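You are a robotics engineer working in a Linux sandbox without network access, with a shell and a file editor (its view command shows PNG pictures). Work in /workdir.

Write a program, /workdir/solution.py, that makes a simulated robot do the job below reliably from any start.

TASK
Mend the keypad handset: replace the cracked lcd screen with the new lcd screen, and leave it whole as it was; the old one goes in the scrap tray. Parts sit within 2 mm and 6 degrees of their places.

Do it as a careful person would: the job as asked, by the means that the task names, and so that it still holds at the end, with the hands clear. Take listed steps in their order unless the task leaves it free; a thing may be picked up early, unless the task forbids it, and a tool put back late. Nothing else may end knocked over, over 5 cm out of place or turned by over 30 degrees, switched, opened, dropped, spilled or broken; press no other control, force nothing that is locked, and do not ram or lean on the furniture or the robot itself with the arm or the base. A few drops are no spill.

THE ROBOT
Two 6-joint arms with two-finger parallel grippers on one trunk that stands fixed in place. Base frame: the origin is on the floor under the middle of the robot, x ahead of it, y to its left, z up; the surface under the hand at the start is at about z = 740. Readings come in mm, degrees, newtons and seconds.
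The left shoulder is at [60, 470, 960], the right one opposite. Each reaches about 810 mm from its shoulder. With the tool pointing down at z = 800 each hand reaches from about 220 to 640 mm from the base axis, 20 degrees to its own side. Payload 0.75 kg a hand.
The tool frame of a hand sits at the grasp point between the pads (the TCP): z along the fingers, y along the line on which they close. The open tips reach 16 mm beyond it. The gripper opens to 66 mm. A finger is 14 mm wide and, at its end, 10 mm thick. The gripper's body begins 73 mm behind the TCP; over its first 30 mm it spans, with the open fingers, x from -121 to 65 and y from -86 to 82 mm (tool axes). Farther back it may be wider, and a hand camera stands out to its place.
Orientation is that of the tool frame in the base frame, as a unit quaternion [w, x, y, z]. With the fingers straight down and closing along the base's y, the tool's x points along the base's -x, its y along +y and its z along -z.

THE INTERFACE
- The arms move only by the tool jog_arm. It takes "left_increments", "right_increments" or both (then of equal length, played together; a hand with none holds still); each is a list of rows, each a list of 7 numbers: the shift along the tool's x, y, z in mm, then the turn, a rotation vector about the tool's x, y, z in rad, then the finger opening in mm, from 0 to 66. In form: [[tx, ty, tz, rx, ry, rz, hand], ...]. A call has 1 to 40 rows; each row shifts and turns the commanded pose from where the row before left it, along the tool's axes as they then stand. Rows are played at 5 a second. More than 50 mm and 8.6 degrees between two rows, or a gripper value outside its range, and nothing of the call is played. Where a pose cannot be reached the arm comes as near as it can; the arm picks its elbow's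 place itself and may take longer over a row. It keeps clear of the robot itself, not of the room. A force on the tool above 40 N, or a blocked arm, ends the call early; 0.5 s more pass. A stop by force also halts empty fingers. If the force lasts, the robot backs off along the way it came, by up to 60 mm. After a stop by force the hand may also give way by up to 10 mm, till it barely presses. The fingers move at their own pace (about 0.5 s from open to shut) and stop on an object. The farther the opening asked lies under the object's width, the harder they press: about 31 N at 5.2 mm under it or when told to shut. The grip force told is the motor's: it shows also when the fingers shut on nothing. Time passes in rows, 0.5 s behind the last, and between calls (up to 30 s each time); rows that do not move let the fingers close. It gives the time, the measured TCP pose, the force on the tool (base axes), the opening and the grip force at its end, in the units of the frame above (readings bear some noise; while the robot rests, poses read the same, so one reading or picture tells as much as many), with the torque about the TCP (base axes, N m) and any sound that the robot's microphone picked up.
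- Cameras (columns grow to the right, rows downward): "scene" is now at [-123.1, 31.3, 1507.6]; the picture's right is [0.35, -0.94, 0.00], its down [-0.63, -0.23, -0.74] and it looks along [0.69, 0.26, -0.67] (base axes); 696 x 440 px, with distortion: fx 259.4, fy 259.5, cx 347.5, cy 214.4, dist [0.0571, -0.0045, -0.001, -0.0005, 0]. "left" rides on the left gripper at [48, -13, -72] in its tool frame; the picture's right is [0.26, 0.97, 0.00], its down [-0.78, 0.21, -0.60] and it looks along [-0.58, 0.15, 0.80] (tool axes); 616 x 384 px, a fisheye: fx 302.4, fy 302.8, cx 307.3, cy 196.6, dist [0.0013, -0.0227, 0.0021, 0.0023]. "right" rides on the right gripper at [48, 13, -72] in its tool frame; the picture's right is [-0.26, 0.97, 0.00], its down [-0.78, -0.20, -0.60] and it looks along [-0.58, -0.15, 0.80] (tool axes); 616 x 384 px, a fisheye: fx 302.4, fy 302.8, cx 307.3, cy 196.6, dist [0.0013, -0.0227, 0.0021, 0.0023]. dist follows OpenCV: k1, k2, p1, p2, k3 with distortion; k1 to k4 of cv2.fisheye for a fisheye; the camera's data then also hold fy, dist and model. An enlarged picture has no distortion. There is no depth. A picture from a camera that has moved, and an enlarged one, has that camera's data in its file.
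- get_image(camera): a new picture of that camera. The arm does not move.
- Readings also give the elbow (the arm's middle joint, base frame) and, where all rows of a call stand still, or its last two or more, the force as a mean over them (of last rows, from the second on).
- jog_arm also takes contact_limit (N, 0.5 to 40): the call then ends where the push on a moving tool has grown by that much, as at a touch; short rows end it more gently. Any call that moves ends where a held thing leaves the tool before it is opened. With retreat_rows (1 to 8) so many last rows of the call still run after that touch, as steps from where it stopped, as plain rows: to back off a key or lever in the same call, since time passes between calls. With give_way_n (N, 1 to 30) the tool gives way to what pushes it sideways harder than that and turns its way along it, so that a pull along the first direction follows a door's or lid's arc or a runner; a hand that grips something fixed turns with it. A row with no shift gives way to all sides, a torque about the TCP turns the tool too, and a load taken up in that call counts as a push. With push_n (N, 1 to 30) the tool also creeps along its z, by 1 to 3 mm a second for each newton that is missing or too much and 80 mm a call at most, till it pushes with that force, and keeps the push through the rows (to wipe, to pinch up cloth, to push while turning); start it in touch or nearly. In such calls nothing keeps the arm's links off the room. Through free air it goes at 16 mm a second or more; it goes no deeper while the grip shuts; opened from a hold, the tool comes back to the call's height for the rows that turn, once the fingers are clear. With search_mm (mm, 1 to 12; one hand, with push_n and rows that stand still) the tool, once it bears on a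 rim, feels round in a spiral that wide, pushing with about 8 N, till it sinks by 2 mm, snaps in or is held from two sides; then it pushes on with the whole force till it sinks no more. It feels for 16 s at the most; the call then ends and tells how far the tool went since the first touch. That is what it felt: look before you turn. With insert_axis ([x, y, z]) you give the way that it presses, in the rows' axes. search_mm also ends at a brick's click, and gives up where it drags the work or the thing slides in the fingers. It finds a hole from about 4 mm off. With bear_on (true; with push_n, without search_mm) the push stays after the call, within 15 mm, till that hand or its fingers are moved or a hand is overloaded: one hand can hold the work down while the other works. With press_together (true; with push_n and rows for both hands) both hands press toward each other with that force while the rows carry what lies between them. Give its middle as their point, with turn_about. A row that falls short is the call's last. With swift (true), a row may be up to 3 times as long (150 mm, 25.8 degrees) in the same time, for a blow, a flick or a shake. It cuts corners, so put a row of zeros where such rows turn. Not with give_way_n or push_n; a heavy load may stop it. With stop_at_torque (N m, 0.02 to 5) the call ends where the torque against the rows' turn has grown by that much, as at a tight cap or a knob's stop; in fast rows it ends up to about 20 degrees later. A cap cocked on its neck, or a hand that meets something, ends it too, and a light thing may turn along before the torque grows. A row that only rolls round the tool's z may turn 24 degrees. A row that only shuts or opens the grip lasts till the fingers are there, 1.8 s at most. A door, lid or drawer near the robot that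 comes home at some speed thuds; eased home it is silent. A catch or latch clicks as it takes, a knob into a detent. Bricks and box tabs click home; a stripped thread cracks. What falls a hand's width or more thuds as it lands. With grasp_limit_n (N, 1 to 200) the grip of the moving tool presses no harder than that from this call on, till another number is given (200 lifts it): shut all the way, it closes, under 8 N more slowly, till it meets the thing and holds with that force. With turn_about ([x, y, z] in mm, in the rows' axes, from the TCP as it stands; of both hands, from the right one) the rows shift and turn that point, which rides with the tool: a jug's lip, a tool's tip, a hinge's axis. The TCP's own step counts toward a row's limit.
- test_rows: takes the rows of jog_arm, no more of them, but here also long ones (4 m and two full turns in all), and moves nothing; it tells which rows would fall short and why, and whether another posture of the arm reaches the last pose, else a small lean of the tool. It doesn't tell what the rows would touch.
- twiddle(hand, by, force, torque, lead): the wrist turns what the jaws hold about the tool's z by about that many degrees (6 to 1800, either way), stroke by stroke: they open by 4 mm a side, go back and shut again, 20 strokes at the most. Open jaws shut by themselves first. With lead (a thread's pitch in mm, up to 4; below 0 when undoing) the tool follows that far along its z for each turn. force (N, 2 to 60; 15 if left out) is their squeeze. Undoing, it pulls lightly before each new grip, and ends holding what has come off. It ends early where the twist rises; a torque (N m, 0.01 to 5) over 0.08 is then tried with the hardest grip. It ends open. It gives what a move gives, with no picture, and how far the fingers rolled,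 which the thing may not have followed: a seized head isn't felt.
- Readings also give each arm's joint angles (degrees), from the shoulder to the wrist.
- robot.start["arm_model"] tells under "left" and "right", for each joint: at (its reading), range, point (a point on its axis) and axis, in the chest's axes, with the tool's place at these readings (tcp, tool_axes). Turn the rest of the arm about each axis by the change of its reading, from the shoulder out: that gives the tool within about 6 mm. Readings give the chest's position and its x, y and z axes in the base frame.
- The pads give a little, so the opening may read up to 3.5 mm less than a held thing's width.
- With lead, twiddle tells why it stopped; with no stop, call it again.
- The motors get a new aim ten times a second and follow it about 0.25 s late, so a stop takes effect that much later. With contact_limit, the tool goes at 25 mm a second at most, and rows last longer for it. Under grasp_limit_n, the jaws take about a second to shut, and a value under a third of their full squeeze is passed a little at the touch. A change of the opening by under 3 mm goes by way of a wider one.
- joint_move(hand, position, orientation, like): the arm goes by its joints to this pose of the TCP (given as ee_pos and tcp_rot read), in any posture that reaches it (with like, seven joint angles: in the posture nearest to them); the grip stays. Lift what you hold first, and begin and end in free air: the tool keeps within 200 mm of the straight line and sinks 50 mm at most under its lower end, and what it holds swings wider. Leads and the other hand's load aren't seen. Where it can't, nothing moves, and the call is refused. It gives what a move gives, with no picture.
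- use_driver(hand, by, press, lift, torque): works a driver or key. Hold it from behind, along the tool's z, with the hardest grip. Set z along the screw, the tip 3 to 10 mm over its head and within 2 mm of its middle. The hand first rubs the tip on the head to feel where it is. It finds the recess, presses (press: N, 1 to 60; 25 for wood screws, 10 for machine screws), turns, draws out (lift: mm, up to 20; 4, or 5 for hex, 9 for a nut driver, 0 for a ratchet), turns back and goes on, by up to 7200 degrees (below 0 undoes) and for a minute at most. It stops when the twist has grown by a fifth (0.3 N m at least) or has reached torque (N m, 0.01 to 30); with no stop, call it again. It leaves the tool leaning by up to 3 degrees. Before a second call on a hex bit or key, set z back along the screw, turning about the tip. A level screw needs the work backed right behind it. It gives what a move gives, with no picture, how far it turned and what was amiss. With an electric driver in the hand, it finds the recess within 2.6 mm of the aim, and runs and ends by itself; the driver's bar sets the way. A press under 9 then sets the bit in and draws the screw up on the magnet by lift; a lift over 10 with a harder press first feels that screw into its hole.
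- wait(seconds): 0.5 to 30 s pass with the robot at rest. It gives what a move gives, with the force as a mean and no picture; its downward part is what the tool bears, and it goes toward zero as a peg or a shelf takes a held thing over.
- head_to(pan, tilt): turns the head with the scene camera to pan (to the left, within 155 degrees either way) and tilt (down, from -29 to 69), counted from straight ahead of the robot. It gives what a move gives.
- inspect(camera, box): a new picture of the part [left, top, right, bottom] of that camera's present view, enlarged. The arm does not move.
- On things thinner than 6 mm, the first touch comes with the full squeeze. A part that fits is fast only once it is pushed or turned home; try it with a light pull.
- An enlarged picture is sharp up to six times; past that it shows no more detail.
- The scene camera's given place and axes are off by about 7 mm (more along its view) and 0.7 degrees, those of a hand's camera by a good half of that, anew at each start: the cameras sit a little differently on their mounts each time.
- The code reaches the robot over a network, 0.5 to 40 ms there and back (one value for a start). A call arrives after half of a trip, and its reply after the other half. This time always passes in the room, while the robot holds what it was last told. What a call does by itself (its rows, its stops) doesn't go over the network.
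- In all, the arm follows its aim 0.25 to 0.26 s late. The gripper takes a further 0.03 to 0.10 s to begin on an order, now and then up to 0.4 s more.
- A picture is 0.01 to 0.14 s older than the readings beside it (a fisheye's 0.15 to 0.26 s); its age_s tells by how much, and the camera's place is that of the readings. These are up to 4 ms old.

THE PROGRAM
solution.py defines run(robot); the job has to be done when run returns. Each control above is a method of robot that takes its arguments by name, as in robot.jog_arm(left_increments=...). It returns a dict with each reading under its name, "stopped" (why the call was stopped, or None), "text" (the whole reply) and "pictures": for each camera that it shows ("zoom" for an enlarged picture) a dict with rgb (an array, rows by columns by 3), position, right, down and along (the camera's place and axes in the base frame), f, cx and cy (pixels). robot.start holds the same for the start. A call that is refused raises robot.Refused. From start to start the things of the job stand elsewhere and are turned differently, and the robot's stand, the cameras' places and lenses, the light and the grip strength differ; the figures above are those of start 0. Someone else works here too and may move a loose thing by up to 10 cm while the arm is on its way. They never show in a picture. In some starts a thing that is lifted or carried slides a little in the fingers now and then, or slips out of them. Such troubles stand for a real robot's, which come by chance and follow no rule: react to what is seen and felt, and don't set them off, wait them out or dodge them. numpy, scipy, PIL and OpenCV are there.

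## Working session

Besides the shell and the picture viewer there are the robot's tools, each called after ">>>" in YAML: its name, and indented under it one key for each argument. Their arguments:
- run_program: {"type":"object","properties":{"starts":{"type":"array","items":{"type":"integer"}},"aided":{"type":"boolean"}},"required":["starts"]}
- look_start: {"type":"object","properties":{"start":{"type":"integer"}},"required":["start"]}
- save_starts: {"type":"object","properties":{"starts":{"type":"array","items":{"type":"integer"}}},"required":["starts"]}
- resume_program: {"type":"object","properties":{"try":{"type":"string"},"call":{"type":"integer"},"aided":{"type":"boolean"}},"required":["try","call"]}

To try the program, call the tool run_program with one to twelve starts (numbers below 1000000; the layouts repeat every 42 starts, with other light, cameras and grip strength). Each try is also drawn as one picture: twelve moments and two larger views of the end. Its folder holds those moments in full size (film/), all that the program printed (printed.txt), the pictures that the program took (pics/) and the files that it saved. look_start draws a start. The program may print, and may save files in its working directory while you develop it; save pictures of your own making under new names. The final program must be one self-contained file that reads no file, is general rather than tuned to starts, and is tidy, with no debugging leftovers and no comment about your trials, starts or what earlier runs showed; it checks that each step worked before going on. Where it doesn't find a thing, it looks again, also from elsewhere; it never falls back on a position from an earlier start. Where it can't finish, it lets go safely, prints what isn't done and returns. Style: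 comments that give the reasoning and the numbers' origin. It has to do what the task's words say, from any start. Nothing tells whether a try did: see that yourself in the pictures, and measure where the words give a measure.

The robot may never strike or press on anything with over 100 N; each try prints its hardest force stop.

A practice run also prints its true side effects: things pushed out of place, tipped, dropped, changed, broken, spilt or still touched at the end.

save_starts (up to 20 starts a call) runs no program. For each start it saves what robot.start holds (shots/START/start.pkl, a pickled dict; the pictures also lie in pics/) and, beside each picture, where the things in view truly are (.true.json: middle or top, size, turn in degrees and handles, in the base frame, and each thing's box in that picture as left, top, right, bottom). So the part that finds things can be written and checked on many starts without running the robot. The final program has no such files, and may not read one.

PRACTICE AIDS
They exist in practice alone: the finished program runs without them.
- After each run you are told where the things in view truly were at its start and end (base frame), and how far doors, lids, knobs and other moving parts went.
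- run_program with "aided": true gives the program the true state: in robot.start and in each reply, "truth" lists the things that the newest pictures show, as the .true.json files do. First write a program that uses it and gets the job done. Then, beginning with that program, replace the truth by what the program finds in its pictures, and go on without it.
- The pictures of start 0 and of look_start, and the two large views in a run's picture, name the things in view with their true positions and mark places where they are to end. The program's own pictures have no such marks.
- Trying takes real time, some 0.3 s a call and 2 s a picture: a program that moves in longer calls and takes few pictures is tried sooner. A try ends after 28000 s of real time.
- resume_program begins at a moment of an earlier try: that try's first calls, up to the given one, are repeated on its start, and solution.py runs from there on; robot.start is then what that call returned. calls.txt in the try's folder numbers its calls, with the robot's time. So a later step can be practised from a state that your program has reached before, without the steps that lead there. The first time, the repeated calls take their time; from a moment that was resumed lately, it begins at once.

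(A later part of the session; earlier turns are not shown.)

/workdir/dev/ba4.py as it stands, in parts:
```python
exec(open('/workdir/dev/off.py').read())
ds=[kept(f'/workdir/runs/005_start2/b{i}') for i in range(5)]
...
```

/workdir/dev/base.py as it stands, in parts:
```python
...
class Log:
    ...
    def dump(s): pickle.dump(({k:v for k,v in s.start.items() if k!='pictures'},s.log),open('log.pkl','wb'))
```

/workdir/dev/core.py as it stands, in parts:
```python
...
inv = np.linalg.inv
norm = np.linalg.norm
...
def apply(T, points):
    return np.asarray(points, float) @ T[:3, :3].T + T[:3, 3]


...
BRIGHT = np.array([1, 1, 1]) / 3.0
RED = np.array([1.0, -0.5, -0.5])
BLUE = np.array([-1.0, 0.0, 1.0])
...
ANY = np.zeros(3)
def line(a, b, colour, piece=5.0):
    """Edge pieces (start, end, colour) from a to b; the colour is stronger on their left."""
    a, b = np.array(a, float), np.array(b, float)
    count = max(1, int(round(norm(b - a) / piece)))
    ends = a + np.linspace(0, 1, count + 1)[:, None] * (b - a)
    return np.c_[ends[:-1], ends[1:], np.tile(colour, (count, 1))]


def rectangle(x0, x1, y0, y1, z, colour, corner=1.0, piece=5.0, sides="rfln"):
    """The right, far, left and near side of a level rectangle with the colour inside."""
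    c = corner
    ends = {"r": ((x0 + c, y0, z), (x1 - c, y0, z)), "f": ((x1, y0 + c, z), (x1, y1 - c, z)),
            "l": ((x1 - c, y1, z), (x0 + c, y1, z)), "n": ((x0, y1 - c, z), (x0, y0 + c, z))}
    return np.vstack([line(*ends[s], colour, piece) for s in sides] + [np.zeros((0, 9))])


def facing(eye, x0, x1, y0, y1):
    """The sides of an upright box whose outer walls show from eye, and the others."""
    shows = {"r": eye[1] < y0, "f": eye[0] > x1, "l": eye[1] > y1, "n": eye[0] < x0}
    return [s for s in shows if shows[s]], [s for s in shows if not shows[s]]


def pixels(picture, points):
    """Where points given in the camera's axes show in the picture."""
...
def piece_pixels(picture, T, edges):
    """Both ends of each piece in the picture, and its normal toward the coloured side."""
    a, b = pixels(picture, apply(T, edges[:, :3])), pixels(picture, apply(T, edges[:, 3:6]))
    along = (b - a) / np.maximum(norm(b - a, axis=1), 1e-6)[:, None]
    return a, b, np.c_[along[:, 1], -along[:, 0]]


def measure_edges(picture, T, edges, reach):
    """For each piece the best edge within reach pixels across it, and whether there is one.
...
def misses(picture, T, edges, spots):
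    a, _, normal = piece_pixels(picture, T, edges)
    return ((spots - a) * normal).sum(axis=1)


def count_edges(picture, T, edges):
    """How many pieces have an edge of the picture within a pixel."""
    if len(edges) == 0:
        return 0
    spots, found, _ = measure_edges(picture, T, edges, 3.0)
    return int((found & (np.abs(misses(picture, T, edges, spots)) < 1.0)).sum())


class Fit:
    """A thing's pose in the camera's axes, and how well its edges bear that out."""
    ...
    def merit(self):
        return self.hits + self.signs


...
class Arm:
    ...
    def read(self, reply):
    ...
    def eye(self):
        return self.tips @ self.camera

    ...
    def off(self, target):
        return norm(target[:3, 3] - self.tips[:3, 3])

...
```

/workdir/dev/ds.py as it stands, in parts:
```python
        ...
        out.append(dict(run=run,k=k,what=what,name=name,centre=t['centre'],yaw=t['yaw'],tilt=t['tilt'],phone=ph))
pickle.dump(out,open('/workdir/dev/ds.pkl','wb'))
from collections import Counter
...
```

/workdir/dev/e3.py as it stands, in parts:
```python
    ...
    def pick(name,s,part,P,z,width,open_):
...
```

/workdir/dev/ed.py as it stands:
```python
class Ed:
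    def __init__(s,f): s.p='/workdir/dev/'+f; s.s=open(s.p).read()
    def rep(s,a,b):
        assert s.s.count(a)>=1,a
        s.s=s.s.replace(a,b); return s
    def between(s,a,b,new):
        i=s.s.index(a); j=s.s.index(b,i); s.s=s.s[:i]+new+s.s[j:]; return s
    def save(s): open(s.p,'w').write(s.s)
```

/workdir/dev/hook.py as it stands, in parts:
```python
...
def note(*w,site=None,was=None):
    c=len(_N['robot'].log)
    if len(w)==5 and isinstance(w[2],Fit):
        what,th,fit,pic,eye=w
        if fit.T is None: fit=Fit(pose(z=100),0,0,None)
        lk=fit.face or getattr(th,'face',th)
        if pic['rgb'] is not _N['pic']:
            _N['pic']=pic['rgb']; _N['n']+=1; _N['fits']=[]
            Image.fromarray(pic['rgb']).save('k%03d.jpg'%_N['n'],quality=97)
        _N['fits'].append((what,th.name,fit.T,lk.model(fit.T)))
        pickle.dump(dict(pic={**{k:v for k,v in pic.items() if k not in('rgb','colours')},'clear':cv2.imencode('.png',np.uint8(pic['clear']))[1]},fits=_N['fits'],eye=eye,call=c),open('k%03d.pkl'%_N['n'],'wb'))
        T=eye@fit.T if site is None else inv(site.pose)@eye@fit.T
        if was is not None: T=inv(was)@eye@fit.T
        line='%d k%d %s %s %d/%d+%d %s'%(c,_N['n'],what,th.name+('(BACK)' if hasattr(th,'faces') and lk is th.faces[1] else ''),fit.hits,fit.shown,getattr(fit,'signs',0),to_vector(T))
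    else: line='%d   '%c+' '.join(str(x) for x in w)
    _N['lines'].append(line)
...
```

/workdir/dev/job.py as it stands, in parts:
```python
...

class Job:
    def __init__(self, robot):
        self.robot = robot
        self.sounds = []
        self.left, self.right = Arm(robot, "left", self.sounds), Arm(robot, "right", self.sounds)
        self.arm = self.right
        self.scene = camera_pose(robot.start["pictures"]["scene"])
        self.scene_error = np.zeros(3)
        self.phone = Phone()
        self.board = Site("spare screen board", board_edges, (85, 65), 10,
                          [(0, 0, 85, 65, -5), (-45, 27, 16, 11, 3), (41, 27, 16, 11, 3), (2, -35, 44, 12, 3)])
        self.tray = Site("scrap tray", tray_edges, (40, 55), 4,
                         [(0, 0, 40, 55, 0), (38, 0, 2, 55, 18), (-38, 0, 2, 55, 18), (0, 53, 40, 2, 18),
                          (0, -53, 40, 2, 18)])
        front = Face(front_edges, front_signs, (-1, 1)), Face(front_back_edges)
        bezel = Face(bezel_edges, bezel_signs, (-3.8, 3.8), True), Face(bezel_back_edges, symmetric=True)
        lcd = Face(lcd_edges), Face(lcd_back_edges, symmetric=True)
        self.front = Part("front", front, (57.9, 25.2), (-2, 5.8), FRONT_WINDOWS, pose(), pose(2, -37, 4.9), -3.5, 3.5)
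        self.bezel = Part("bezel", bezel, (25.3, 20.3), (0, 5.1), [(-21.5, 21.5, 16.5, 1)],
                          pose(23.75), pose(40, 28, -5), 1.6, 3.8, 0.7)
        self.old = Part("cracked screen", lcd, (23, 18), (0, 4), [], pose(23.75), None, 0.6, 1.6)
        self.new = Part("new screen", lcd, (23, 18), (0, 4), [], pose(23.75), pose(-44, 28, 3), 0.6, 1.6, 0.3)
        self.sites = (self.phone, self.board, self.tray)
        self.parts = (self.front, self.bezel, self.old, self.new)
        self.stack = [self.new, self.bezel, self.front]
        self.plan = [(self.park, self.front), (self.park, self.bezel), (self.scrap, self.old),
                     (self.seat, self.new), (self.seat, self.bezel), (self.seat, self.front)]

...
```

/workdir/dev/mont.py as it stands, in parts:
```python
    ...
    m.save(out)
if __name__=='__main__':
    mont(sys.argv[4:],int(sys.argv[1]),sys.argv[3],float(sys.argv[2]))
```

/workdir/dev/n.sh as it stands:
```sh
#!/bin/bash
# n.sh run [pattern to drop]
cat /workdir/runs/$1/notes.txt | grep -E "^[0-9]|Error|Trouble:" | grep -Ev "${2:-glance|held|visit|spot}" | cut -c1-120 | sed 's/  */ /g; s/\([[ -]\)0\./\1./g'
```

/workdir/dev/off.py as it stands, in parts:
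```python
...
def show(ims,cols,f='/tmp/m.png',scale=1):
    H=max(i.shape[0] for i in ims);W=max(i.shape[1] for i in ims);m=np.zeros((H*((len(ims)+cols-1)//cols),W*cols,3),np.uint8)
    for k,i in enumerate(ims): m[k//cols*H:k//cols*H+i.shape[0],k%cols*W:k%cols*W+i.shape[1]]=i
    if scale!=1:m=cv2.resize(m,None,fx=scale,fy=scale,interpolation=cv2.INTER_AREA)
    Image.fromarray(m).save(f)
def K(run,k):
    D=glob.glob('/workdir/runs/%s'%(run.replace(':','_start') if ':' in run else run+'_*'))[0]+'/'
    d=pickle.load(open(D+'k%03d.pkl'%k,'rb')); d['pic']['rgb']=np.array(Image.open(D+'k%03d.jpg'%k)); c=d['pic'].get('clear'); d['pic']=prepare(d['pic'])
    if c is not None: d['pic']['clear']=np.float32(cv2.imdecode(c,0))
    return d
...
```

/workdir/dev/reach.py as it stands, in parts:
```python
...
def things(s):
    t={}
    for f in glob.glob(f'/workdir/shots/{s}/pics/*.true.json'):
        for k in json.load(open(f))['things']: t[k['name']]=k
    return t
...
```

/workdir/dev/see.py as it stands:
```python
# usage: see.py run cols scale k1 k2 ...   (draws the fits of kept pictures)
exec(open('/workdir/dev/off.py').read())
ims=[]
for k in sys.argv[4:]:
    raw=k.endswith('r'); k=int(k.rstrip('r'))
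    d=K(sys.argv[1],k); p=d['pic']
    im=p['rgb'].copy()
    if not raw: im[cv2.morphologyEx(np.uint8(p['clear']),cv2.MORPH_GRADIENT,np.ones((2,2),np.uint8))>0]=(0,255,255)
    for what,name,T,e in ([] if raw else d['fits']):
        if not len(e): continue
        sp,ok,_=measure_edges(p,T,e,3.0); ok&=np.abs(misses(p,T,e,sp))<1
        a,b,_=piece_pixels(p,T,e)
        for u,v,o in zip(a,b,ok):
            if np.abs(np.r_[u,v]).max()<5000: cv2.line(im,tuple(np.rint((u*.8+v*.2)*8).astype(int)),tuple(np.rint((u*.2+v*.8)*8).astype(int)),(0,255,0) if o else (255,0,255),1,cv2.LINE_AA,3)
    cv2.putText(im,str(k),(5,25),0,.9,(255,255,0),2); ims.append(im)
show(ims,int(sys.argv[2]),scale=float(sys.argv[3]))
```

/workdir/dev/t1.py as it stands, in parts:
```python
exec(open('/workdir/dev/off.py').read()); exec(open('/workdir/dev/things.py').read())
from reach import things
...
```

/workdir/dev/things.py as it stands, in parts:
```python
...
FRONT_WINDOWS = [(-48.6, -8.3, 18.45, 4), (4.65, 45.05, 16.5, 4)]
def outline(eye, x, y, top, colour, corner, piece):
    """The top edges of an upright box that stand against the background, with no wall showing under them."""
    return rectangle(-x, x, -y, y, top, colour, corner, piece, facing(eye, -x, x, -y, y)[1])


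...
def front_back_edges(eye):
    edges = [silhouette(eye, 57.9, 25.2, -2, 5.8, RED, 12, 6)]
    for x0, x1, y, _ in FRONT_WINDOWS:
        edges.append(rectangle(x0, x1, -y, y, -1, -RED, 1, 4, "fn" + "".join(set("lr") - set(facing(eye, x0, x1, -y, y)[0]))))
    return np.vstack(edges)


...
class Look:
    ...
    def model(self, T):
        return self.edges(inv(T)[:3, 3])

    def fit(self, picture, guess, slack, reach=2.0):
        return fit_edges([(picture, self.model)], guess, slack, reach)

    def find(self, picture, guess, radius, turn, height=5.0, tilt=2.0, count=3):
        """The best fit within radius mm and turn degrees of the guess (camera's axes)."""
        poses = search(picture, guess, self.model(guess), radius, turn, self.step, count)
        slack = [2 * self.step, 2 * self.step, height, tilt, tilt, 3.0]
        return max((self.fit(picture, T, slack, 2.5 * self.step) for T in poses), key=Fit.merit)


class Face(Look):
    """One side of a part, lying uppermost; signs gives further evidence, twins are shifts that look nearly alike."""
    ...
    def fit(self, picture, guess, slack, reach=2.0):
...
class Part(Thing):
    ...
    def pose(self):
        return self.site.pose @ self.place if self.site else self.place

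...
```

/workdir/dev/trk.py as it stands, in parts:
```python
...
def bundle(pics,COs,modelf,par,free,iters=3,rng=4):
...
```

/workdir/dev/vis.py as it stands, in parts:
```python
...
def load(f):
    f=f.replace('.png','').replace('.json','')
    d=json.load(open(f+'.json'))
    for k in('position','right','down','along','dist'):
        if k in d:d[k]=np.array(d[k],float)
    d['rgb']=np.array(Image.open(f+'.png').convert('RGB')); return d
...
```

```bash
cd /workdir; dev/n.sh 041_start0 "glance|held|visit|spot| land |beside|site" | head -60; python3 dev/see.py 041:0 4 0.55 38r 40r 42r 43r 22r 24r 26r 27r
```

```text
10 calibrated 84 84
12 met right [1.51 1.84 -.28] [.00 .00 .00]
14 lean 15.25 [.00 .00 .00 1.29 1.76 -.35] [8.69 13.37 2.19]
14 chose right (0, 0) 16 [1.90 .00] True 12
16 k4 lying new screen 61/61+0 [-60.49 -119.08 -17.55 .78 .54 -13.52]
16 chose right (0, 0) 16 [1.90 .00] True 4
16 ===== flip new screen
16 chose right (0, 0) 4 [.90 .00] True -8
18 k5 lying new screen 71/71+0 [-57.33 -121.20 -18.53 .49 -.07 -13.79]
18 chose right (0, 0) 4 [.90 .00] True -8
21 k6 lying new screen 70/71+0 [-58.08 -121.81 -17.97 .38 .25 -13.79]
24 k7 lying new screen 61/71+0 [-58.06 -121.64 -18.21 .39 .18 -13.78]
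26 gripped [-.34 -1.13 .12 -.23 .16 .18] 35.0
28 set aside [-101.79 -256.79 -29.00 .00 .00 .00]
35 set down [.36 -.37 .87 .05 -.06 -.21]
38 chose right (0, 10) -26 [5.20 .00] True 40
41 k9 lying new screen 65/68+0 [-99.12 -264.19 -36.07 -.42 -.68 -.00]
41 chose right (0, 10) -26 [5.20 .00] True 32
44 k10 lying new screen 69/78+0 [-99.66 -262.99 -35.72 -.80 -1.09 .14]
47 k11 lying new screen 70/78+0 [-99.79 -263.43 -35.96 -1.23 -1.01 -.15]
49 gripped [-.11 .73 -.09 .03 -.02 -.07] 35.0
51 turn over [-93.68 -242.92 23.37 .00 -.00 59.42]
53 >> right hand out of reach, approached as far as the arm can: row 20 (row 20: joint 6 at its end (1 is at the sh
53 TROUBLE the right arm was stopped: out of reach
55 set aside [-101.79 -256.79 -29.00 .00 .00 .00]
61 set down [.61 .67 .18 .17 .13 -.11]
67 ===== flip front
67 chose right (0, 0) 12 [-2.80 .00] True 8
69 chose right (0, 0) 12 [-2.80 .00] True 0
79 gripped [-.43 -.10 -.10 -.05 .11 .06] 49.3
80 >> heard: pop
81 set aside [12.15 -322.85 -27.00 .00 .00 -.00]
88 set down [.55 .24 1.15 -.13 .08 -.26]
91 chose right (0, 0) -26 [3.20 .00] True 22
94 k18 lying front 80/112+18 [13.85 -329.79 -33.15 -.83 -.48 -.03]
94 chose right (0, 0) -26 [3.20 .00] True 22
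97 k19 lying front 47/55+11 [13.10 -328.53 -33.77 -1.35 .15 -.16]
100 k20 lying front 46/55+13 [12.69 -328.33 -34.12 -1.59 -.67 -.05]
102 k21 lying front 48/55+14 [12.75 -328.12 -33.63 -1.47 -.69 -.14]
104 gripped [-.86 .06 .34 -.17 .23 -.08] 49.5
106 turn over [80.07 -275.90 23.79 .00 -.00 59.54]
116 k22 shot front(BACK) 0/0+0 [62.46 -305.85 -25.00 .00 .00 -.46]
118 k23 shot front(BACK) 0/0+0 [62.46 -305.85 -25.00 .00 -.00 -.46]
120 k24 shot front(BACK) 0/0+0 [62.46 -305.85 -25.00 .00 .00 -.46]
122 k25 shot front(BACK) 0/0+0 [62.46 -305.85 -25.00 .00 -.00 -.46]
125 k26 shot front(BACK) 0/0+0 [62.46 -305.85 -25.00 .00 -.00 -.46]
129 k27 shot front(BACK) 0/0+0 [62.46 -305.85 -25.00 .00 .00 -.46]
132 k28 found front 82/97+24 [77.64 -308.18 -36.37 -1.13 .24 -119.68]
132 ===== flip bezel
132 chose right (0, 0) 16 [2.60 .00] True 12
134 chose right (0, 0) 16 [2.60 .00] True 4
143 k33 lying bezel 67/67+5 [22.93 .08 .07 .09 -.10 -.05]
145 gripped [-.19 -.09 .10 -.07 .09 .12] 39.5
146 >> heard: pop
147 set aside [121.44 -113.56 -29.00 .00 .00 .00]
154 set down [.87 -.91 .03 -.04 .01 -.10]
157 chose right (-90, 10) -26 [6.10 20.40] True 40
160 k35 lying bezel 76/76+0 [124.90 -117.22 -32.49 1.59 -1.02 -.62]
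160 chose right (-90, 10) -26 [6.10 20.40] True 32
163 k36 lying bezel 76/76+0 [123.69 -119.20 -32.77 1.23 -1.15 -.46]
```

View /tmp/m.png

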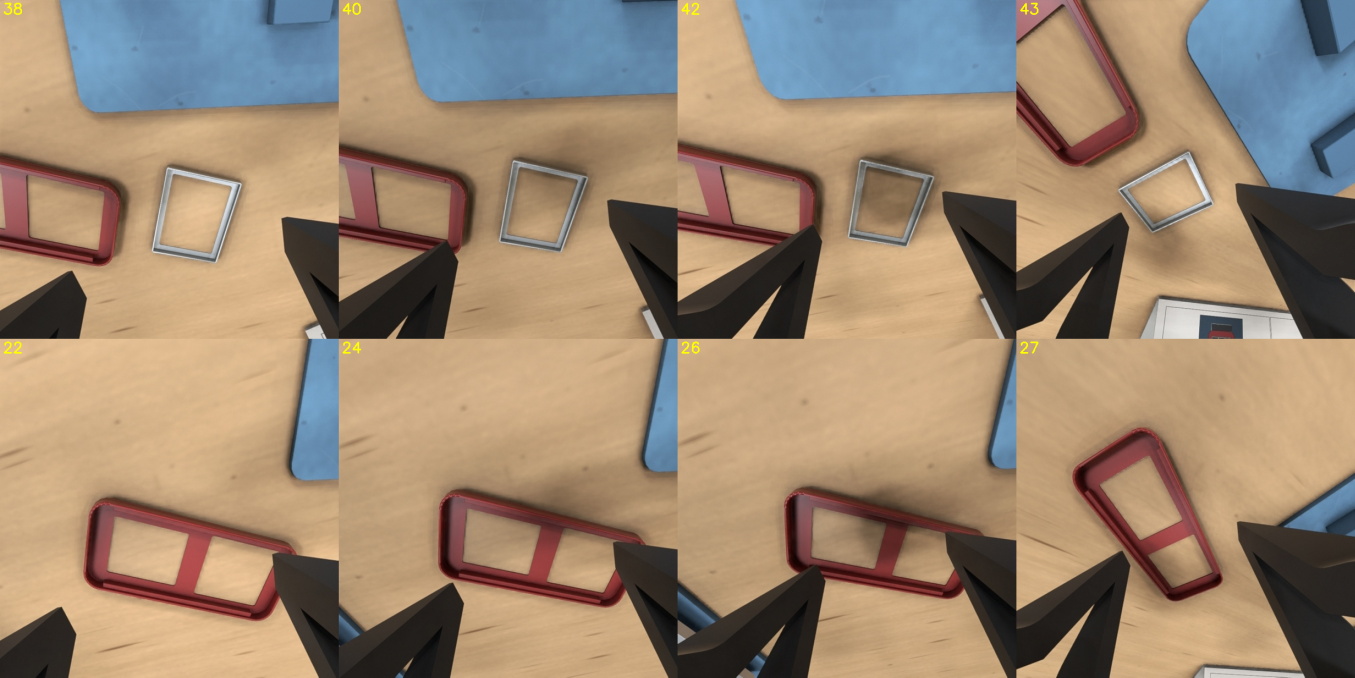

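```bash
cd /workdir; cat > /tmp/z.py <<'E'
exec(open('/workdir/dev/off.py').read()); exec(open('/workdir/dev/things.py').read())
ds=pickle.load(open('dev/ds.pkl','rb'))
def crop(run,k,half=45,size=330):
    o=next(o for o in ds if o['run']==run and o['k']==k); d=K(run,k); p=d['pic']
    c=apply(inv(d['eye']),o['centre']); uv=pixels(p,c); s=half*p['f']/norm(c)
    M=np.array([[2*s/size,0,uv[0]-s],[0,2*s/size,uv[1]-s]])
    im=cv2.warpAffine(p['rgb'],M,(size,size),flags=cv2.INTER_CUBIC|cv2.WARP_INVERSE_MAP)
    cv2.putText(im,'%s k%d %.1fpx'%(run,k,p['f']/norm(c)),(3,14),0,.45,(255,255,0),1); return im
L=[('041:0',38),('041:0',42),('041:1',43),('041:1',46),('038:90',33),('038:90',34),('039:85',31),('039:85',32)]
up=[o for o in ds if o['name']=='bezel' and o['what']=='found' and o['tilt']<5][:4]
show([crop(*a) for a in L]+[crop(o['run'],o['k']) for o in up],4)
E
python3 /tmp/z.py
```

```text
(no output)
```

View /tmp/m.png

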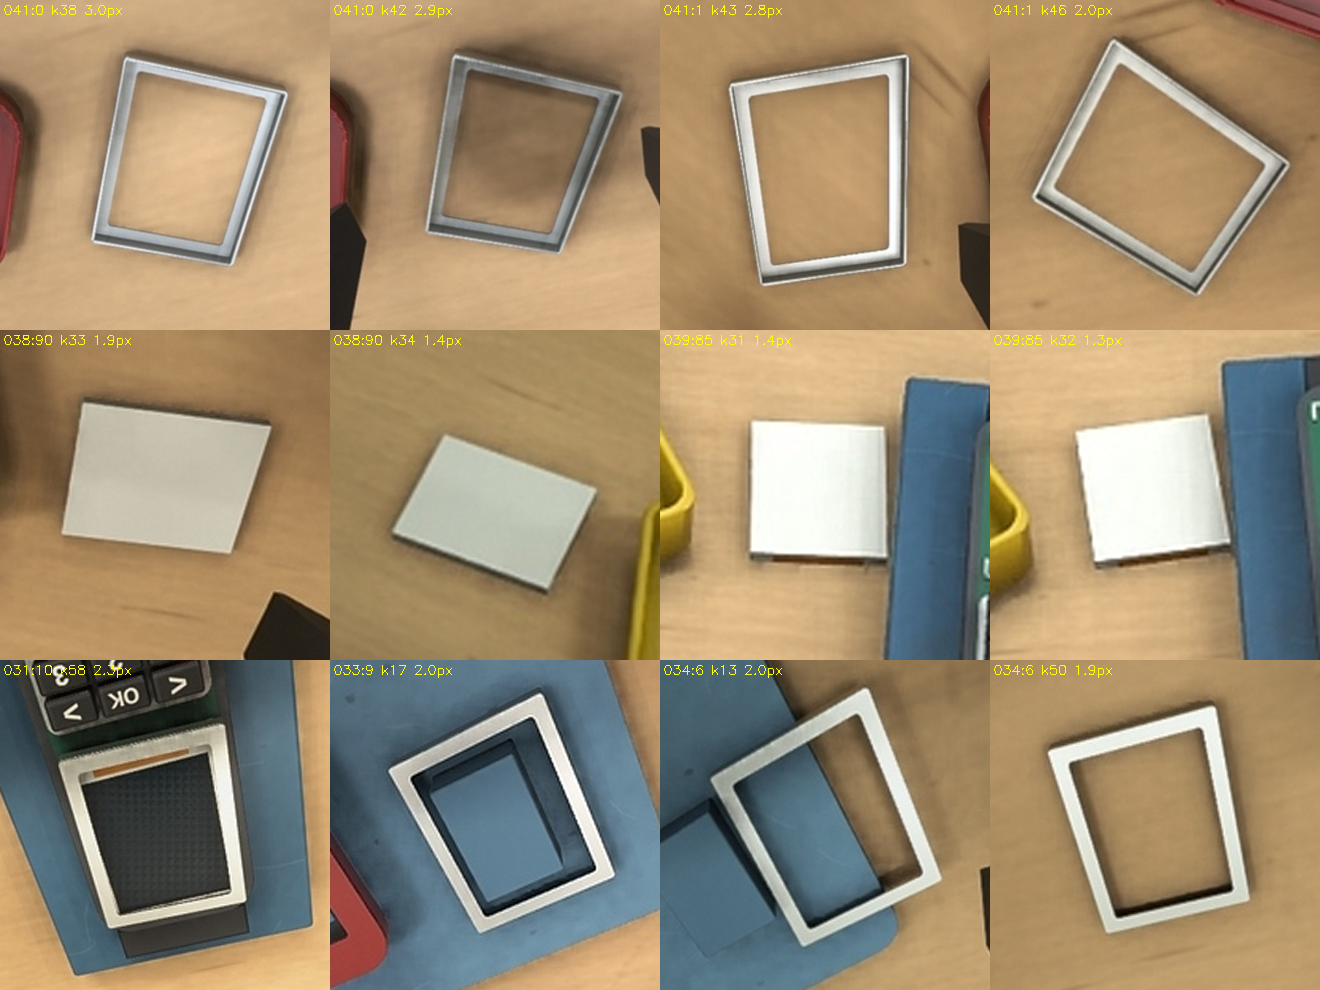

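```bash
cd /workdir; python3 - <<'E'
import sys; sys.path.insert(0,'dev')
from ed import Ed
e=Ed('things.py')
e.between('def silhouette','def holder_edges','''def contour(eye, rings, pick, colour, corner, piece):
    """Of level rectangles (x0, x1, y, z) one above the other, the outermost (pick = max) or innermost sides."""
    edges = []
    for k, (side, axis, sign) in enumerate([("n", 0, -1), ("f", 0, 1), ("r", 1, -1), ("l", 1, 1)]):
        x0, x1, y, z = pick(rings, key=lambda r: sign * ((r[0], r[1], -r[2], r[2])[k] - eye[axis]) / (eye[2] - r[3]))
        edges.append(rectangle(x0, x1, -y, y, z, colour, corner, piece, side))
    return np.vstack(edges)


''')
e.between('def front_back_edges','def bezel_edges','''def front_back_edges(eye):
    edges = [contour(eye, [(-57.9, 57.9, 25.2, z) for z in (0, 5.8)], max, RED, 12, 6)]
    for x0, x1, y, _ in FRONT_WINDOWS:
        edges.append(contour(eye, [(x0, x1, y, -2), (x0, x1, y, -0.2), (x0, x1, 23.7, 5.8)], min, -RED, 1, 4))
    return np.vstack(edges)


def bezel_back_edges(eye):
    window = [(-21.5, 21.5, 16.5, 0), (-21.5, 21.5, 16.5, 1), (-24.5, 24.5, 19.5, 5.1)]
    return np.vstack([outline(eye, 25.3, 20.3, 5.1, ANY, 2, 4), contour(eye, window, min, ANY, 2, 4),
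                      rectangle(-24.5, 24.5, -19.5, 19.5, 1, BRIGHT, 2, 4, facing(eye, -18, 18, -13, 13)[0])[:0]])


def lcd_back_edges(eye):
    return rectangle(-23, 23, -18, 18, 4, BLUE + BRIGHT, 1, 3)


''').save()
E
cat > dev/fa.py <<'E'
# both faces fitted on every kept picture of a loose part
exec(open('/workdir/dev/off.py').read()); exec(open('/workdir/dev/things.py').read())
exec(open('/workdir/dev/job.py').read().split('class Job')[0])
ds=pickle.load(open('/workdir/dev/ds.pkl','rb'))
FACES={'front':(Face(front_edges, front_signs, (-1, 1)), Face(front_back_edges)),
 'bezel':(Face(bezel_edges, bezel_signs, (-3.8, 3.8), True), Face(bezel_back_edges, symmetric=True)),
 'cracked screen':(Face(lcd_edges), Face(lcd_back_edges, symmetric=True))}
FACES['new screen']=FACES['cracked screen']
MID={'front':1.9,'bezel':2.5,'cracked screen':2,'new screen':2}
def start(o):
    d=K(o['run'],o['k']); p=d['pic']; eye=d['eye']; back=o['tilt']>90; face=FACES[o['name']][back]
    G=inv(eye)@pose(*o['centre'],yaw=o['yaw']+90-180*back)@pose(z=-MID[o['name']])
    t=min(o['tilt'],180-o['tilt'])
    fits=[face.find(p,G@pose(z=z,roll=t*np.cos(a),pitch=t*np.sin(a)),25,10,5,4,3) for z in (0,-8,8) for a in (np.radians(range(0,360,45)) if t>5 else [0])]
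    return d,max(fits,key=lambda f:f.merit()*f.share)
if __name__=='__main__':
    out=[]
    for o in ds:
        d,f=start(o); out.append({**o,'T':f.T,'hits':f.hits,'shown':f.shown,'signs':f.signs})
    pickle.dump(out,open('/workdir/dev/ds2.pkl','wb'))
    for o in out:
        if o['tilt']>90 or o['hits']<0.7*o['shown']: print(o['run'],o['k'],o['what'],o['name'],round(o['tilt']),'%d/%d+%d'%(o['hits'],o['shown'],o['signs']))
E
time python3 dev/fa.py
```

```text
033:7 52 lying bezel 5 34/62+-10
033:7 53 lying bezel 5 44/67+0
038:90 33 seek cracked screen 180 52/52+0
038:90 34 seek cracked screen 180 52/52+0
039:85 10 found front 172 82/117+0
039:85 11 lying front 172 80/115+0
039:85 12 lying front 172 72/112+0
039:85 13 lying front 172 77/114+0
039:85 31 seek cracked screen 180 52/52+0
039:85 32 seek cracked screen 180 52/52+0
039:89 21 found front 180 75/108+0
039:89 22 lying front 180 83/117+0
039:89 62 lying bezel 22 18/26+4
039:91 56 lying bezel 18 18/27+12
039:93 75 found front 180 73/117+0
039:93 76 lying front 180 72/117+0
039:93 77 lying front 180 68/117+0
039:93 78 lying front 180 66/115+0
039:93 79 found front 180 78/117+0
039:95 104 lying bezel 5 38/67+-41
041:0 22 shot front 180 93/109+0
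041:0 23 shot front 180 83/117+0
041:0 24 shot front 180 69/105+0
041:0 25 shot front 180 80/117+0
041:0 26 shot front 180 75/97+0
041:0 27 shot front 180 81/117+0
041:0 28 found front 180 91/114+0
041:0 38 shot bezel 180 47/55+0
041:0 39 shot bezel 180 43/55+0
041:0 40 shot bezel 180 48/67+0
041:0 41 shot bezel 180 41/55+0
041:0 42 shot bezel 180 53/67+0
041:0 43 shot bezel 180 42/55+0
041:0 44 found bezel 180 51/55+0
041:1 24 shot front 180 84/111+0
041:1 25 shot front 180 76/117+0
041:1 26 shot front 180 57/106+0
041:1 27 shot front 180 73/117+0
041:1 28 shot front 180 59/104+0
041:1 29 shot front 180 85/113+0
041:1 30 found front 180 85/114+0
041:1 40 shot bezel 180 39/55+0
041:1 41 shot bezel 180 59/67+0
041:1 42 shot bezel 180 43/64+0
041:1 43 shot bezel 180 50/67+0
041:1 44 shot bezel 180 49/64+0
041:1 45 shot bezel 180 50/67+0
041:1 46 found bezel 180 38/55+0
real	3m42.008s
user	3m35.232s
sys	0m6.731s
```

```bash
cd /workdir; cat > dev/fv.py <<'E'
exec(open('/workdir/dev/fa.py').read().split("if __name__")[0])
ds2=pickle.load(open('/workdir/dev/ds2.pkl','rb'))
def overlay(p,T,e,half,size=440):
    c=T[:3,3]; uv=pixels(p,c); s=half*p['f']/norm(c); z=size/(2*s)
    M=np.array([[1/z,0,uv[0]-s],[0,1/z,uv[1]-s]])
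    im=cv2.warpAffine(p['rgb'],M,(size,size),flags=cv2.INTER_CUBIC|cv2.WARP_INVERSE_MAP)
    sp,ok,_=measure_edges(p,T,e,3.0); ok&=np.abs(misses(p,T,e,sp))<1
    a,b,_=piece_pixels(p,T,e)
    for u,v,o in zip((a-uv+s)*z,(b-uv+s)*z,ok):
        cv2.line(im,tuple(np.rint((u*.7+v*.3)*8).astype(int)),tuple(np.rint((u*.3+v*.7)*8).astype(int)),(0,255,0) if o else (0,0,255),1,cv2.LINE_AA,3)
    return im
def pick(run,k): return next(o for o in ds2 if o['run']==run and o['k']==k)
if __name__=='__main__':
    ims=[]
    for a in sys.argv[1:]:
        run,k=a.split('/'); o=pick(run,int(k)); d=K(run,int(k)); face=FACES[o['name']][o['tilt']>90]
        f=face.fit(d['pic'],o['T'],[2,2,3,2,2,2],1.5)
        im=overlay(d['pic'],f.T,face.model(f.T),68 if o['name']=='front' else 36,660 if o['name']=='front' else 440)
        cv2.putText(im,'%s %d/%d+%d eye %s'%(a,f.hits,f.shown,f.signs,inv(f.T)[:3,3].round()),(3,14),0,.45,(255,255,0),1); ims.append(im)
    show(ims,2 if o['name']=='front' else 3)
E
python3 dev/fv.py 041:1/26 041:0/23 039:93/77 041:1/29
```

```text
(no output)
```

View /tmp/m.png

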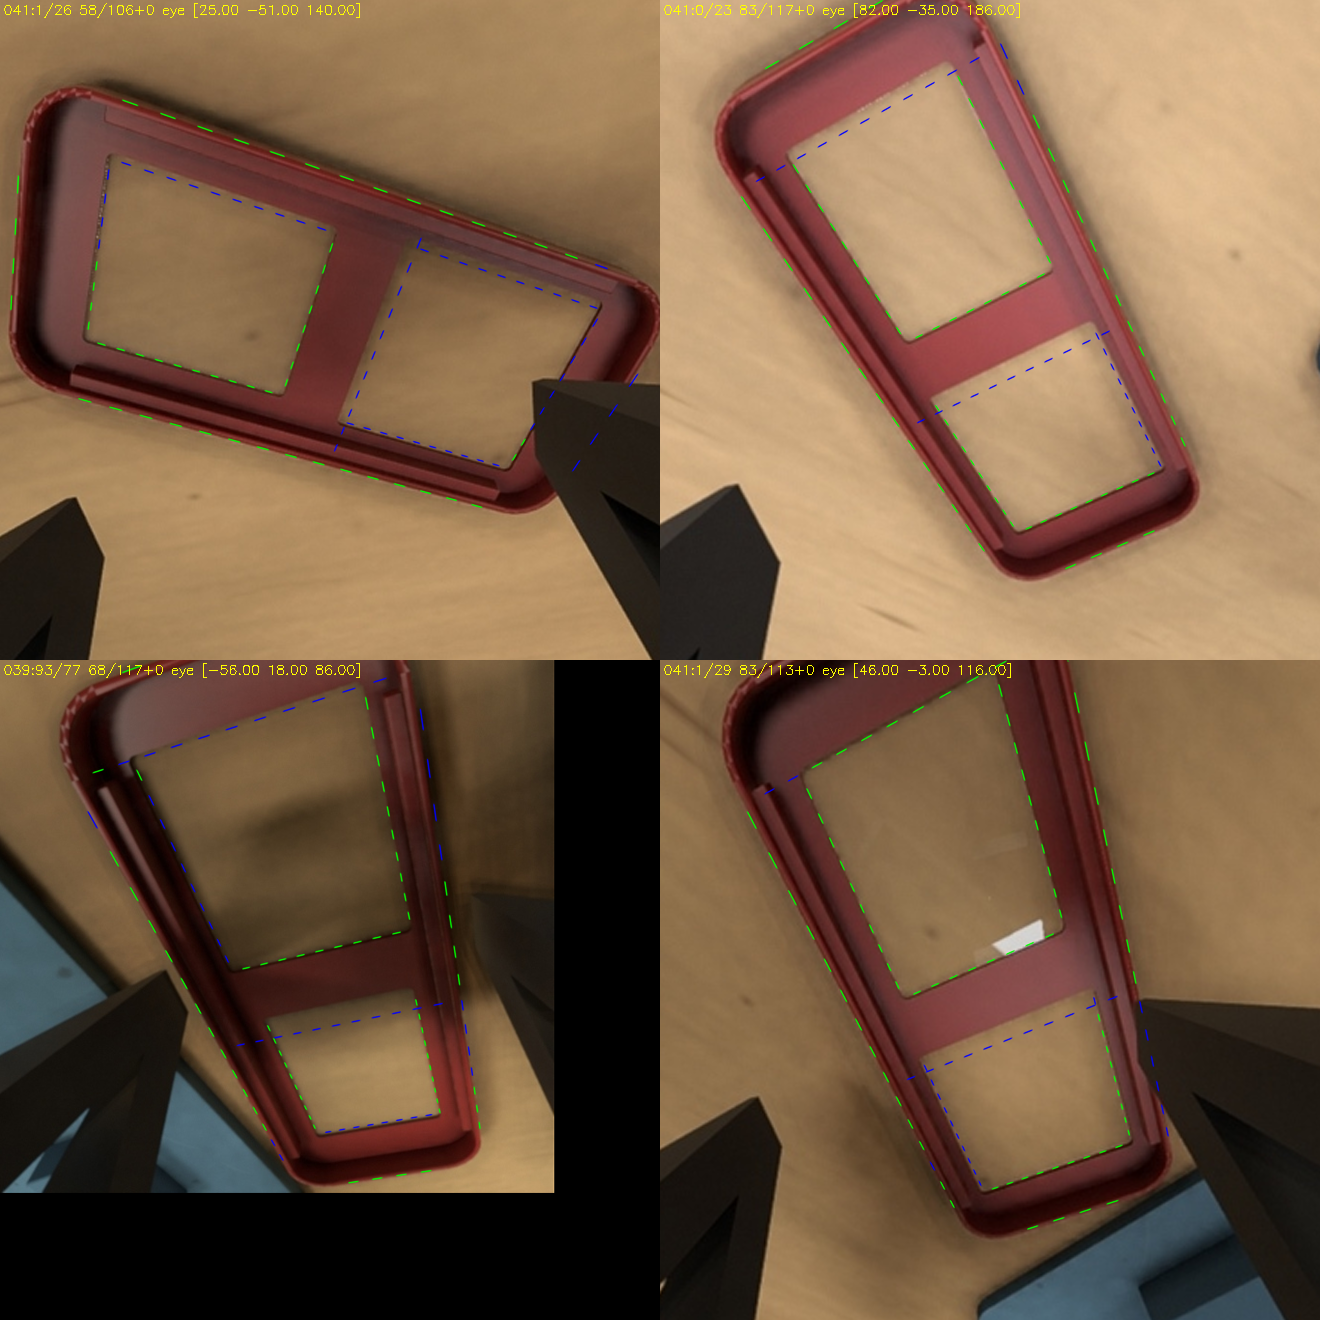

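```bash
cd /workdir; sed -i 's/\[(x0, x1, y, -2), (x0, x1, y, -0.2), (x0, x1, 23.7, 5.8)\]/[(x0, x1, y, z) for z in (-2, -0.2)]/' dev/things.py; cat > /tmp/b.py <<'E'
exec(open('/workdir/dev/fv.py').read().split("if __name__=='__main__':\n    ims")[0])
S=[o for o in ds2 if o['name']=='front' and o['tilt']>175 and o['run'].startswith('041')]
pics=[K(o['run'],o['k'])['pic'] for o in S]
Ts=[FACES['front'][1].find(p,o['T'],5,3,3,3,2).T for p,o in zip(pics,S)]
def mf(q,eye,i):
    e=[contour(eye,[(-q['X']+q['dx'],q['X']+q['dx'],q['Y'],z) for z in (q['zf'],q['zr'])],max,RED,12,6)]
    for x0,x1,y,_ in FRONT_WINDOWS:
        e.append(contour(eye,[(x0-q['g'],x1+q['g'],y+q['g'],z) for z in (-2,q['zw'])],min,-RED,1,4))
    return np.vstack(e)
par=dict(X=57.9,Y=25.2,dx=0,zf=0,zr=5.8,zw=-0.2,g=0.0)
_l=line
def line(a,b,c,piece=5.0):
    n=max(1,int(round(round(norm(np.subtract(a,b))/8)*8/piece))); return _l(a,b,c,norm(np.subtract(a,b))/n)
try: par,Ts=bundle(pics,Ts,mf,par,['X','Y','dx','zf','zr','zw'],(6,4,3,3))
except Exception as e: print(e)
for p,T in zip(pics,Ts): e=mf(par,inv(T)[:3,3],0); print(count_edges(p,T,e),len(e),end='; ')
E
python3 /tmp/b.py; python3 dev/fv.py 041:0/38 041:0/41 041:0/43 041:1/40 041:1/42 041:1/46
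```

```text
med 0.22 X=57.15(0.02) Y=24.86(0.01) dx=0.44(0.02) zf=-2.62(0.08) zr=6.40(0.04) zw=-2.09(0.03)
93 110; 98 110; 82 110; 95 110; 77 110; 97 110; 100 110; 83 110; 85 110; 68 110; 94 110; 76 110; 95 110; 80 110; 
```

View /tmp/m.png

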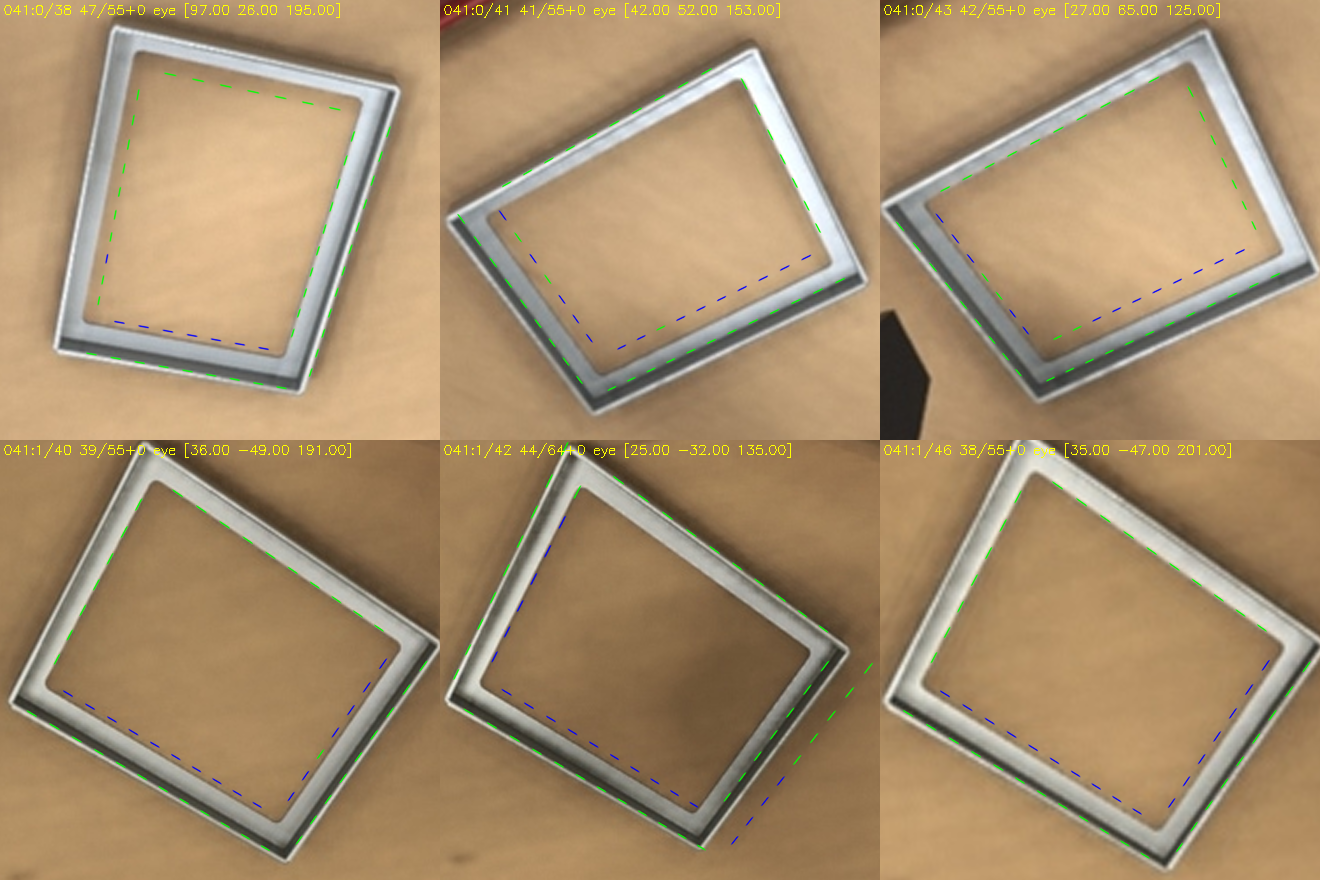

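```bash
cd /workdir; python3 - <<'E'
import sys; sys.path.insert(0,'dev')
from ed import Ed
e=Ed('things.py')
e.between('def contour','def holder_edges','')
e.between('def front_back_edges','def bezel_edges','''def front_back_edges(eye):
    foot = rectangle(-57.2, 57.2, -24.9, 24.9, -2, RED, 12, 6, facing(eye, -57.2, 57.2, -24.9, 24.9)[0])
    windows = [rectangle(x0, x1, -y, y, -2, -RED, 1, 4) for x0, x1, y, _ in FRONT_WINDOWS]
    return np.vstack([outline(eye, 57.2, 24.9, 6.4, RED, 12, 4), foot, *windows])


def bezel_back_edges(eye):
    inward = {"r": 19.5 + eye[1], "f": 24.5 - eye[0], "l": 19.5 - eye[1], "n": 24.5 + eye[0]}
    walls = [side for side in inward if inward[side] > 0.25 * eye[2]]
    return np.vstack([rectangle(-21.5, 21.5, -16.5, 16.5, 0.5, ANY, 2, 4),
                      rectangle(-25.3, 25.3, -20.3, 20.3, 5.1, ANY, 2, 4, sorted(set(inward) - set(walls))),
                      rectangle(-24.5, 24.5, -19.5, 19.5, 5.1, -BRIGHT, 2, 4, walls),
                      rectangle(-24.5, 24.5, -19.5, 19.5, 1.0, BRIGHT, 2, 4, walls)])


def lcd_back_edges(eye):
    return rectangle(-23, 23, -18, 18, 4, BLUE + BRIGHT, 1, 3)


''').save()
E
cat > /tmp/c.py <<'E'
exec(open('/workdir/dev/fv.py').read().split("if __name__=='__main__':\n    ims")[0])
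for o in ds2:
    if o['tilt']>90:
        d,f=start(o); o.update(T=f.T,hits=f.hits,shown=f.shown); print(o['run'],o['k'],o['name'][:5],'%d/%d'%(f.hits,f.shown),end='; ')
pickle.dump(ds2,open('/workdir/dev/ds2.pkl','wb'))
E
python3 /tmp/c.py; python3 dev/fv.py 041:0/38 041:0/41 041:0/43 041:1/40 041:1/42 041:1/46
```

```text
038:90 33 crack 52/52; 038:90 34 crack 52/52; 039:85 10 front 109/130; 039:85 11 front 94/132; 039:85 12 front 91/117; 039:85 13 front 93/131; 039:85 31 crack 52/52; 039:85 32 crack 52/52; 039:89 21 front 89/121; 039:89 22 front 117/132; 039:93 75 front 94/122; 039:93 76 front 104/130; 039:93 77 front 96/132; 039:93 78 front 86/128; 039:93 79 front 109/130; 041:0 22 front 101/118; 041:0 23 front 108/122; 041:0 24 front 84/114; 041:0 25 front 107/122; 041:0 26 front 84/104; 041:0 27 front 104/124; 041:0 28 front 109/124; 041:0 38 bezel 78/85; 041:0 39 bezel 85/95; 041:0 40 bezel 79/95; 041:0 41 bezel 78/95; 041:0 42 bezel 83/95; 041:0 43 bezel 77/95; 041:0 44 bezel 83/85; 041:1 24 front 97/120; 041:1 25 front 105/130; 041:1 26 front 81/116; 041:1 27 front 108/130; 041:1 28 front 84/113; 041:1 29 front 108/126; 041:1 30 front 98/124; 041:1 40 bezel 95/95; 041:1 41 bezel 81/85; 041:1 42 bezel 89/95; 041:1 43 bezel 76/85; 041:1 44 bezel 80/95; 041:1 45 bezel 75/85; 041:1 46 bezel 95/95; 
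```

View /tmp/m.png

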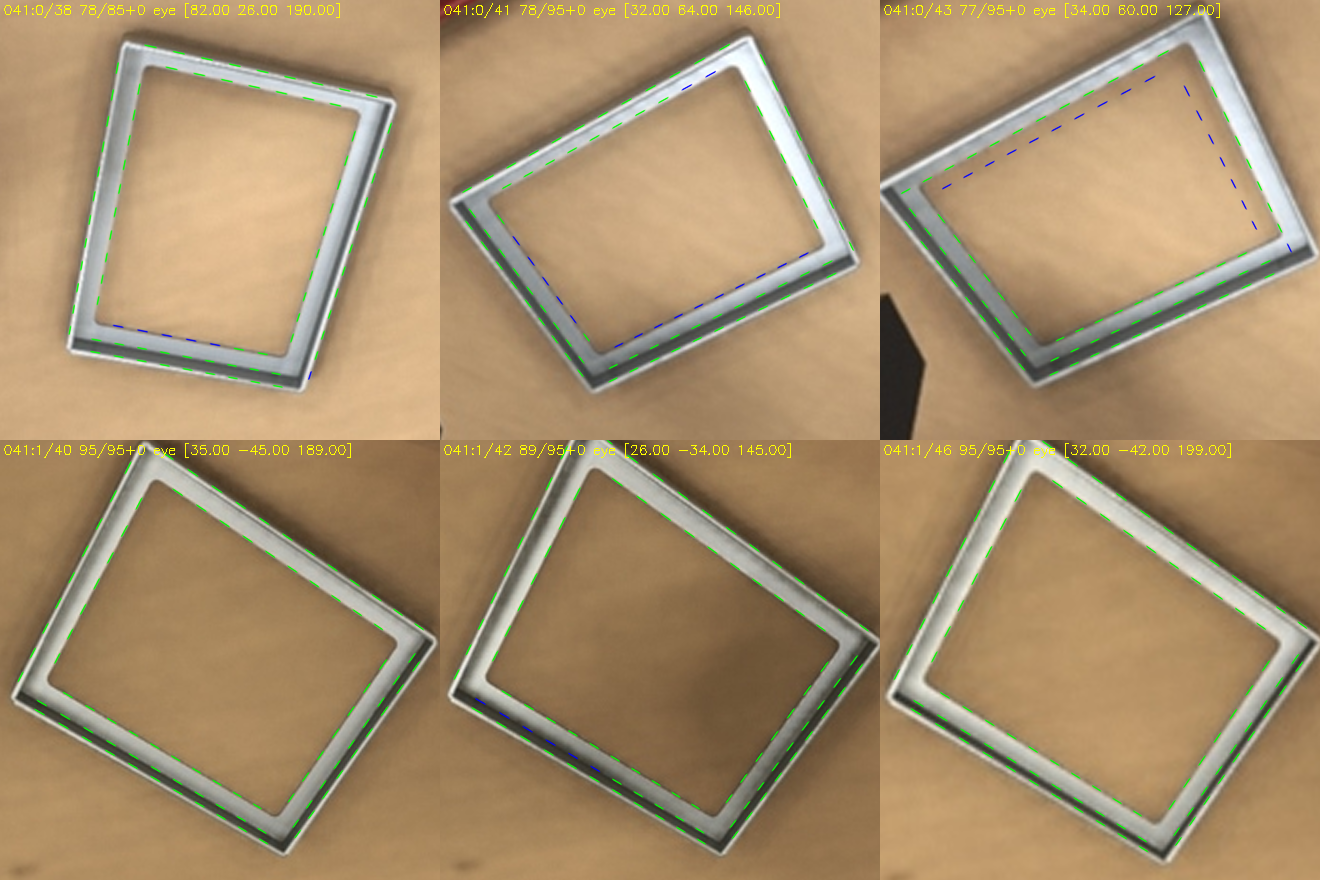

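```bash
cd /workdir; sed -i 's/5.1, ANY, 2, 4, sorted(set(inward)/5.1, BRIGHT, 2, 4, sorted(set(inward)/' dev/things.py; python3 /tmp/c.py | tr ';' '\n' | grep bezel | tr '\n' ';'; cat > dev/fl.py <<'E'
exec(open('/workdir/dev/fv.py').read().split("if __name__=='__main__':\n    ims")[0])
out=[]
for o in ds2:
    d=K(o['run'],o['k']); p=d['pic']; F=FACES[o['name']]; back=o['tilt']>90; r={}
    for i,face in enumerate(F):
        for yaw in (0,180)[:2-face.symmetric]:
            fits=[face.find(p,o['T']@pose(z=z,yaw=yaw),7,4,4,4,2) for z in (0,-5,5)]
            if i==back and yaw==0: fits.append(face.fit(p,o['T'],[2,2,3,2,2,2],1.0))
            f=max(fits,key=Fit.merit); r[i,yaw]=(f.hits,f.shown,f.signs,f.T)
    out.append({**o,'r':r,'px':p['f']/norm(o['T'][:3,3])})
pickle.dump(out,open('/workdir/dev/ds3.pkl','wb'))
E
time python3 dev/fl.py; cat > /tmp/d.py <<'E'
import pickle,numpy as np
out=pickle.load(open('/workdir/dev/ds3.pkl','rb'))
for o in out:
    r=o['r']; true=(int(o['tilt']>90),0); sc={k:(v[0]+v[2])*v[0]/max(v[1],1) for k,v in r.items()}
    wrong=max((k for k in r if k!=true),key=sc.get)
    if sc[wrong]>0.8*sc[true]: print(o['run'],o['k'],o['what'][0],o['name'][:5],'t%d'%o['tilt'],'%.1fpx'%o['px'],'%d/%d+%d'%r[true][:3],wrong,'%d/%d+%d'%r[wrong][:3],'XX'*(sc[wrong]>sc[true]))
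E
python3 /tmp/d.py
```

```text
 041:0 38 bezel 81/85; 041:0 39 bezel 83/95; 041:0 40 bezel 81/95; 041:0 41 bezel 81/95; 041:0 42 bezel 83/95; 041:0 43 bezel 76/95; 041:0 44 bezel 85/85; 041:1 40 bezel 95/95; 041:1 41 bezel 85/85; 041:1 42 bezel 89/95; 041:1 43 bezel 85/85; 041:1 44 bezel 90/95; 041:1 45 bezel 85/85; 041:1 46 bezel 95/95;
real	1m37.362s
user	1m35.551s
sys	0m1.972s
Traceback (most recent call last):
  File "/tmp/d.py", line 6, in <module>
    if sc[wrong]>0.8*sc[true]: print(o['run'],o['k'],o['what'][0],o['name'][:5],'t%d'%o['tilt'],'%.1fpx'%o['px'],'%d/%d+%d'%r[true][:3],wrong,'%d/%d+%d'%r[wrong][:3],'XX'*(sc[wrong]>sc[true]))
                                                                                                                                                                      ~~~~^^~~~~~~~~~~~~~~~~~~~
TypeError: can't multiply sequence by non-int of type 'numpy.bool'
```

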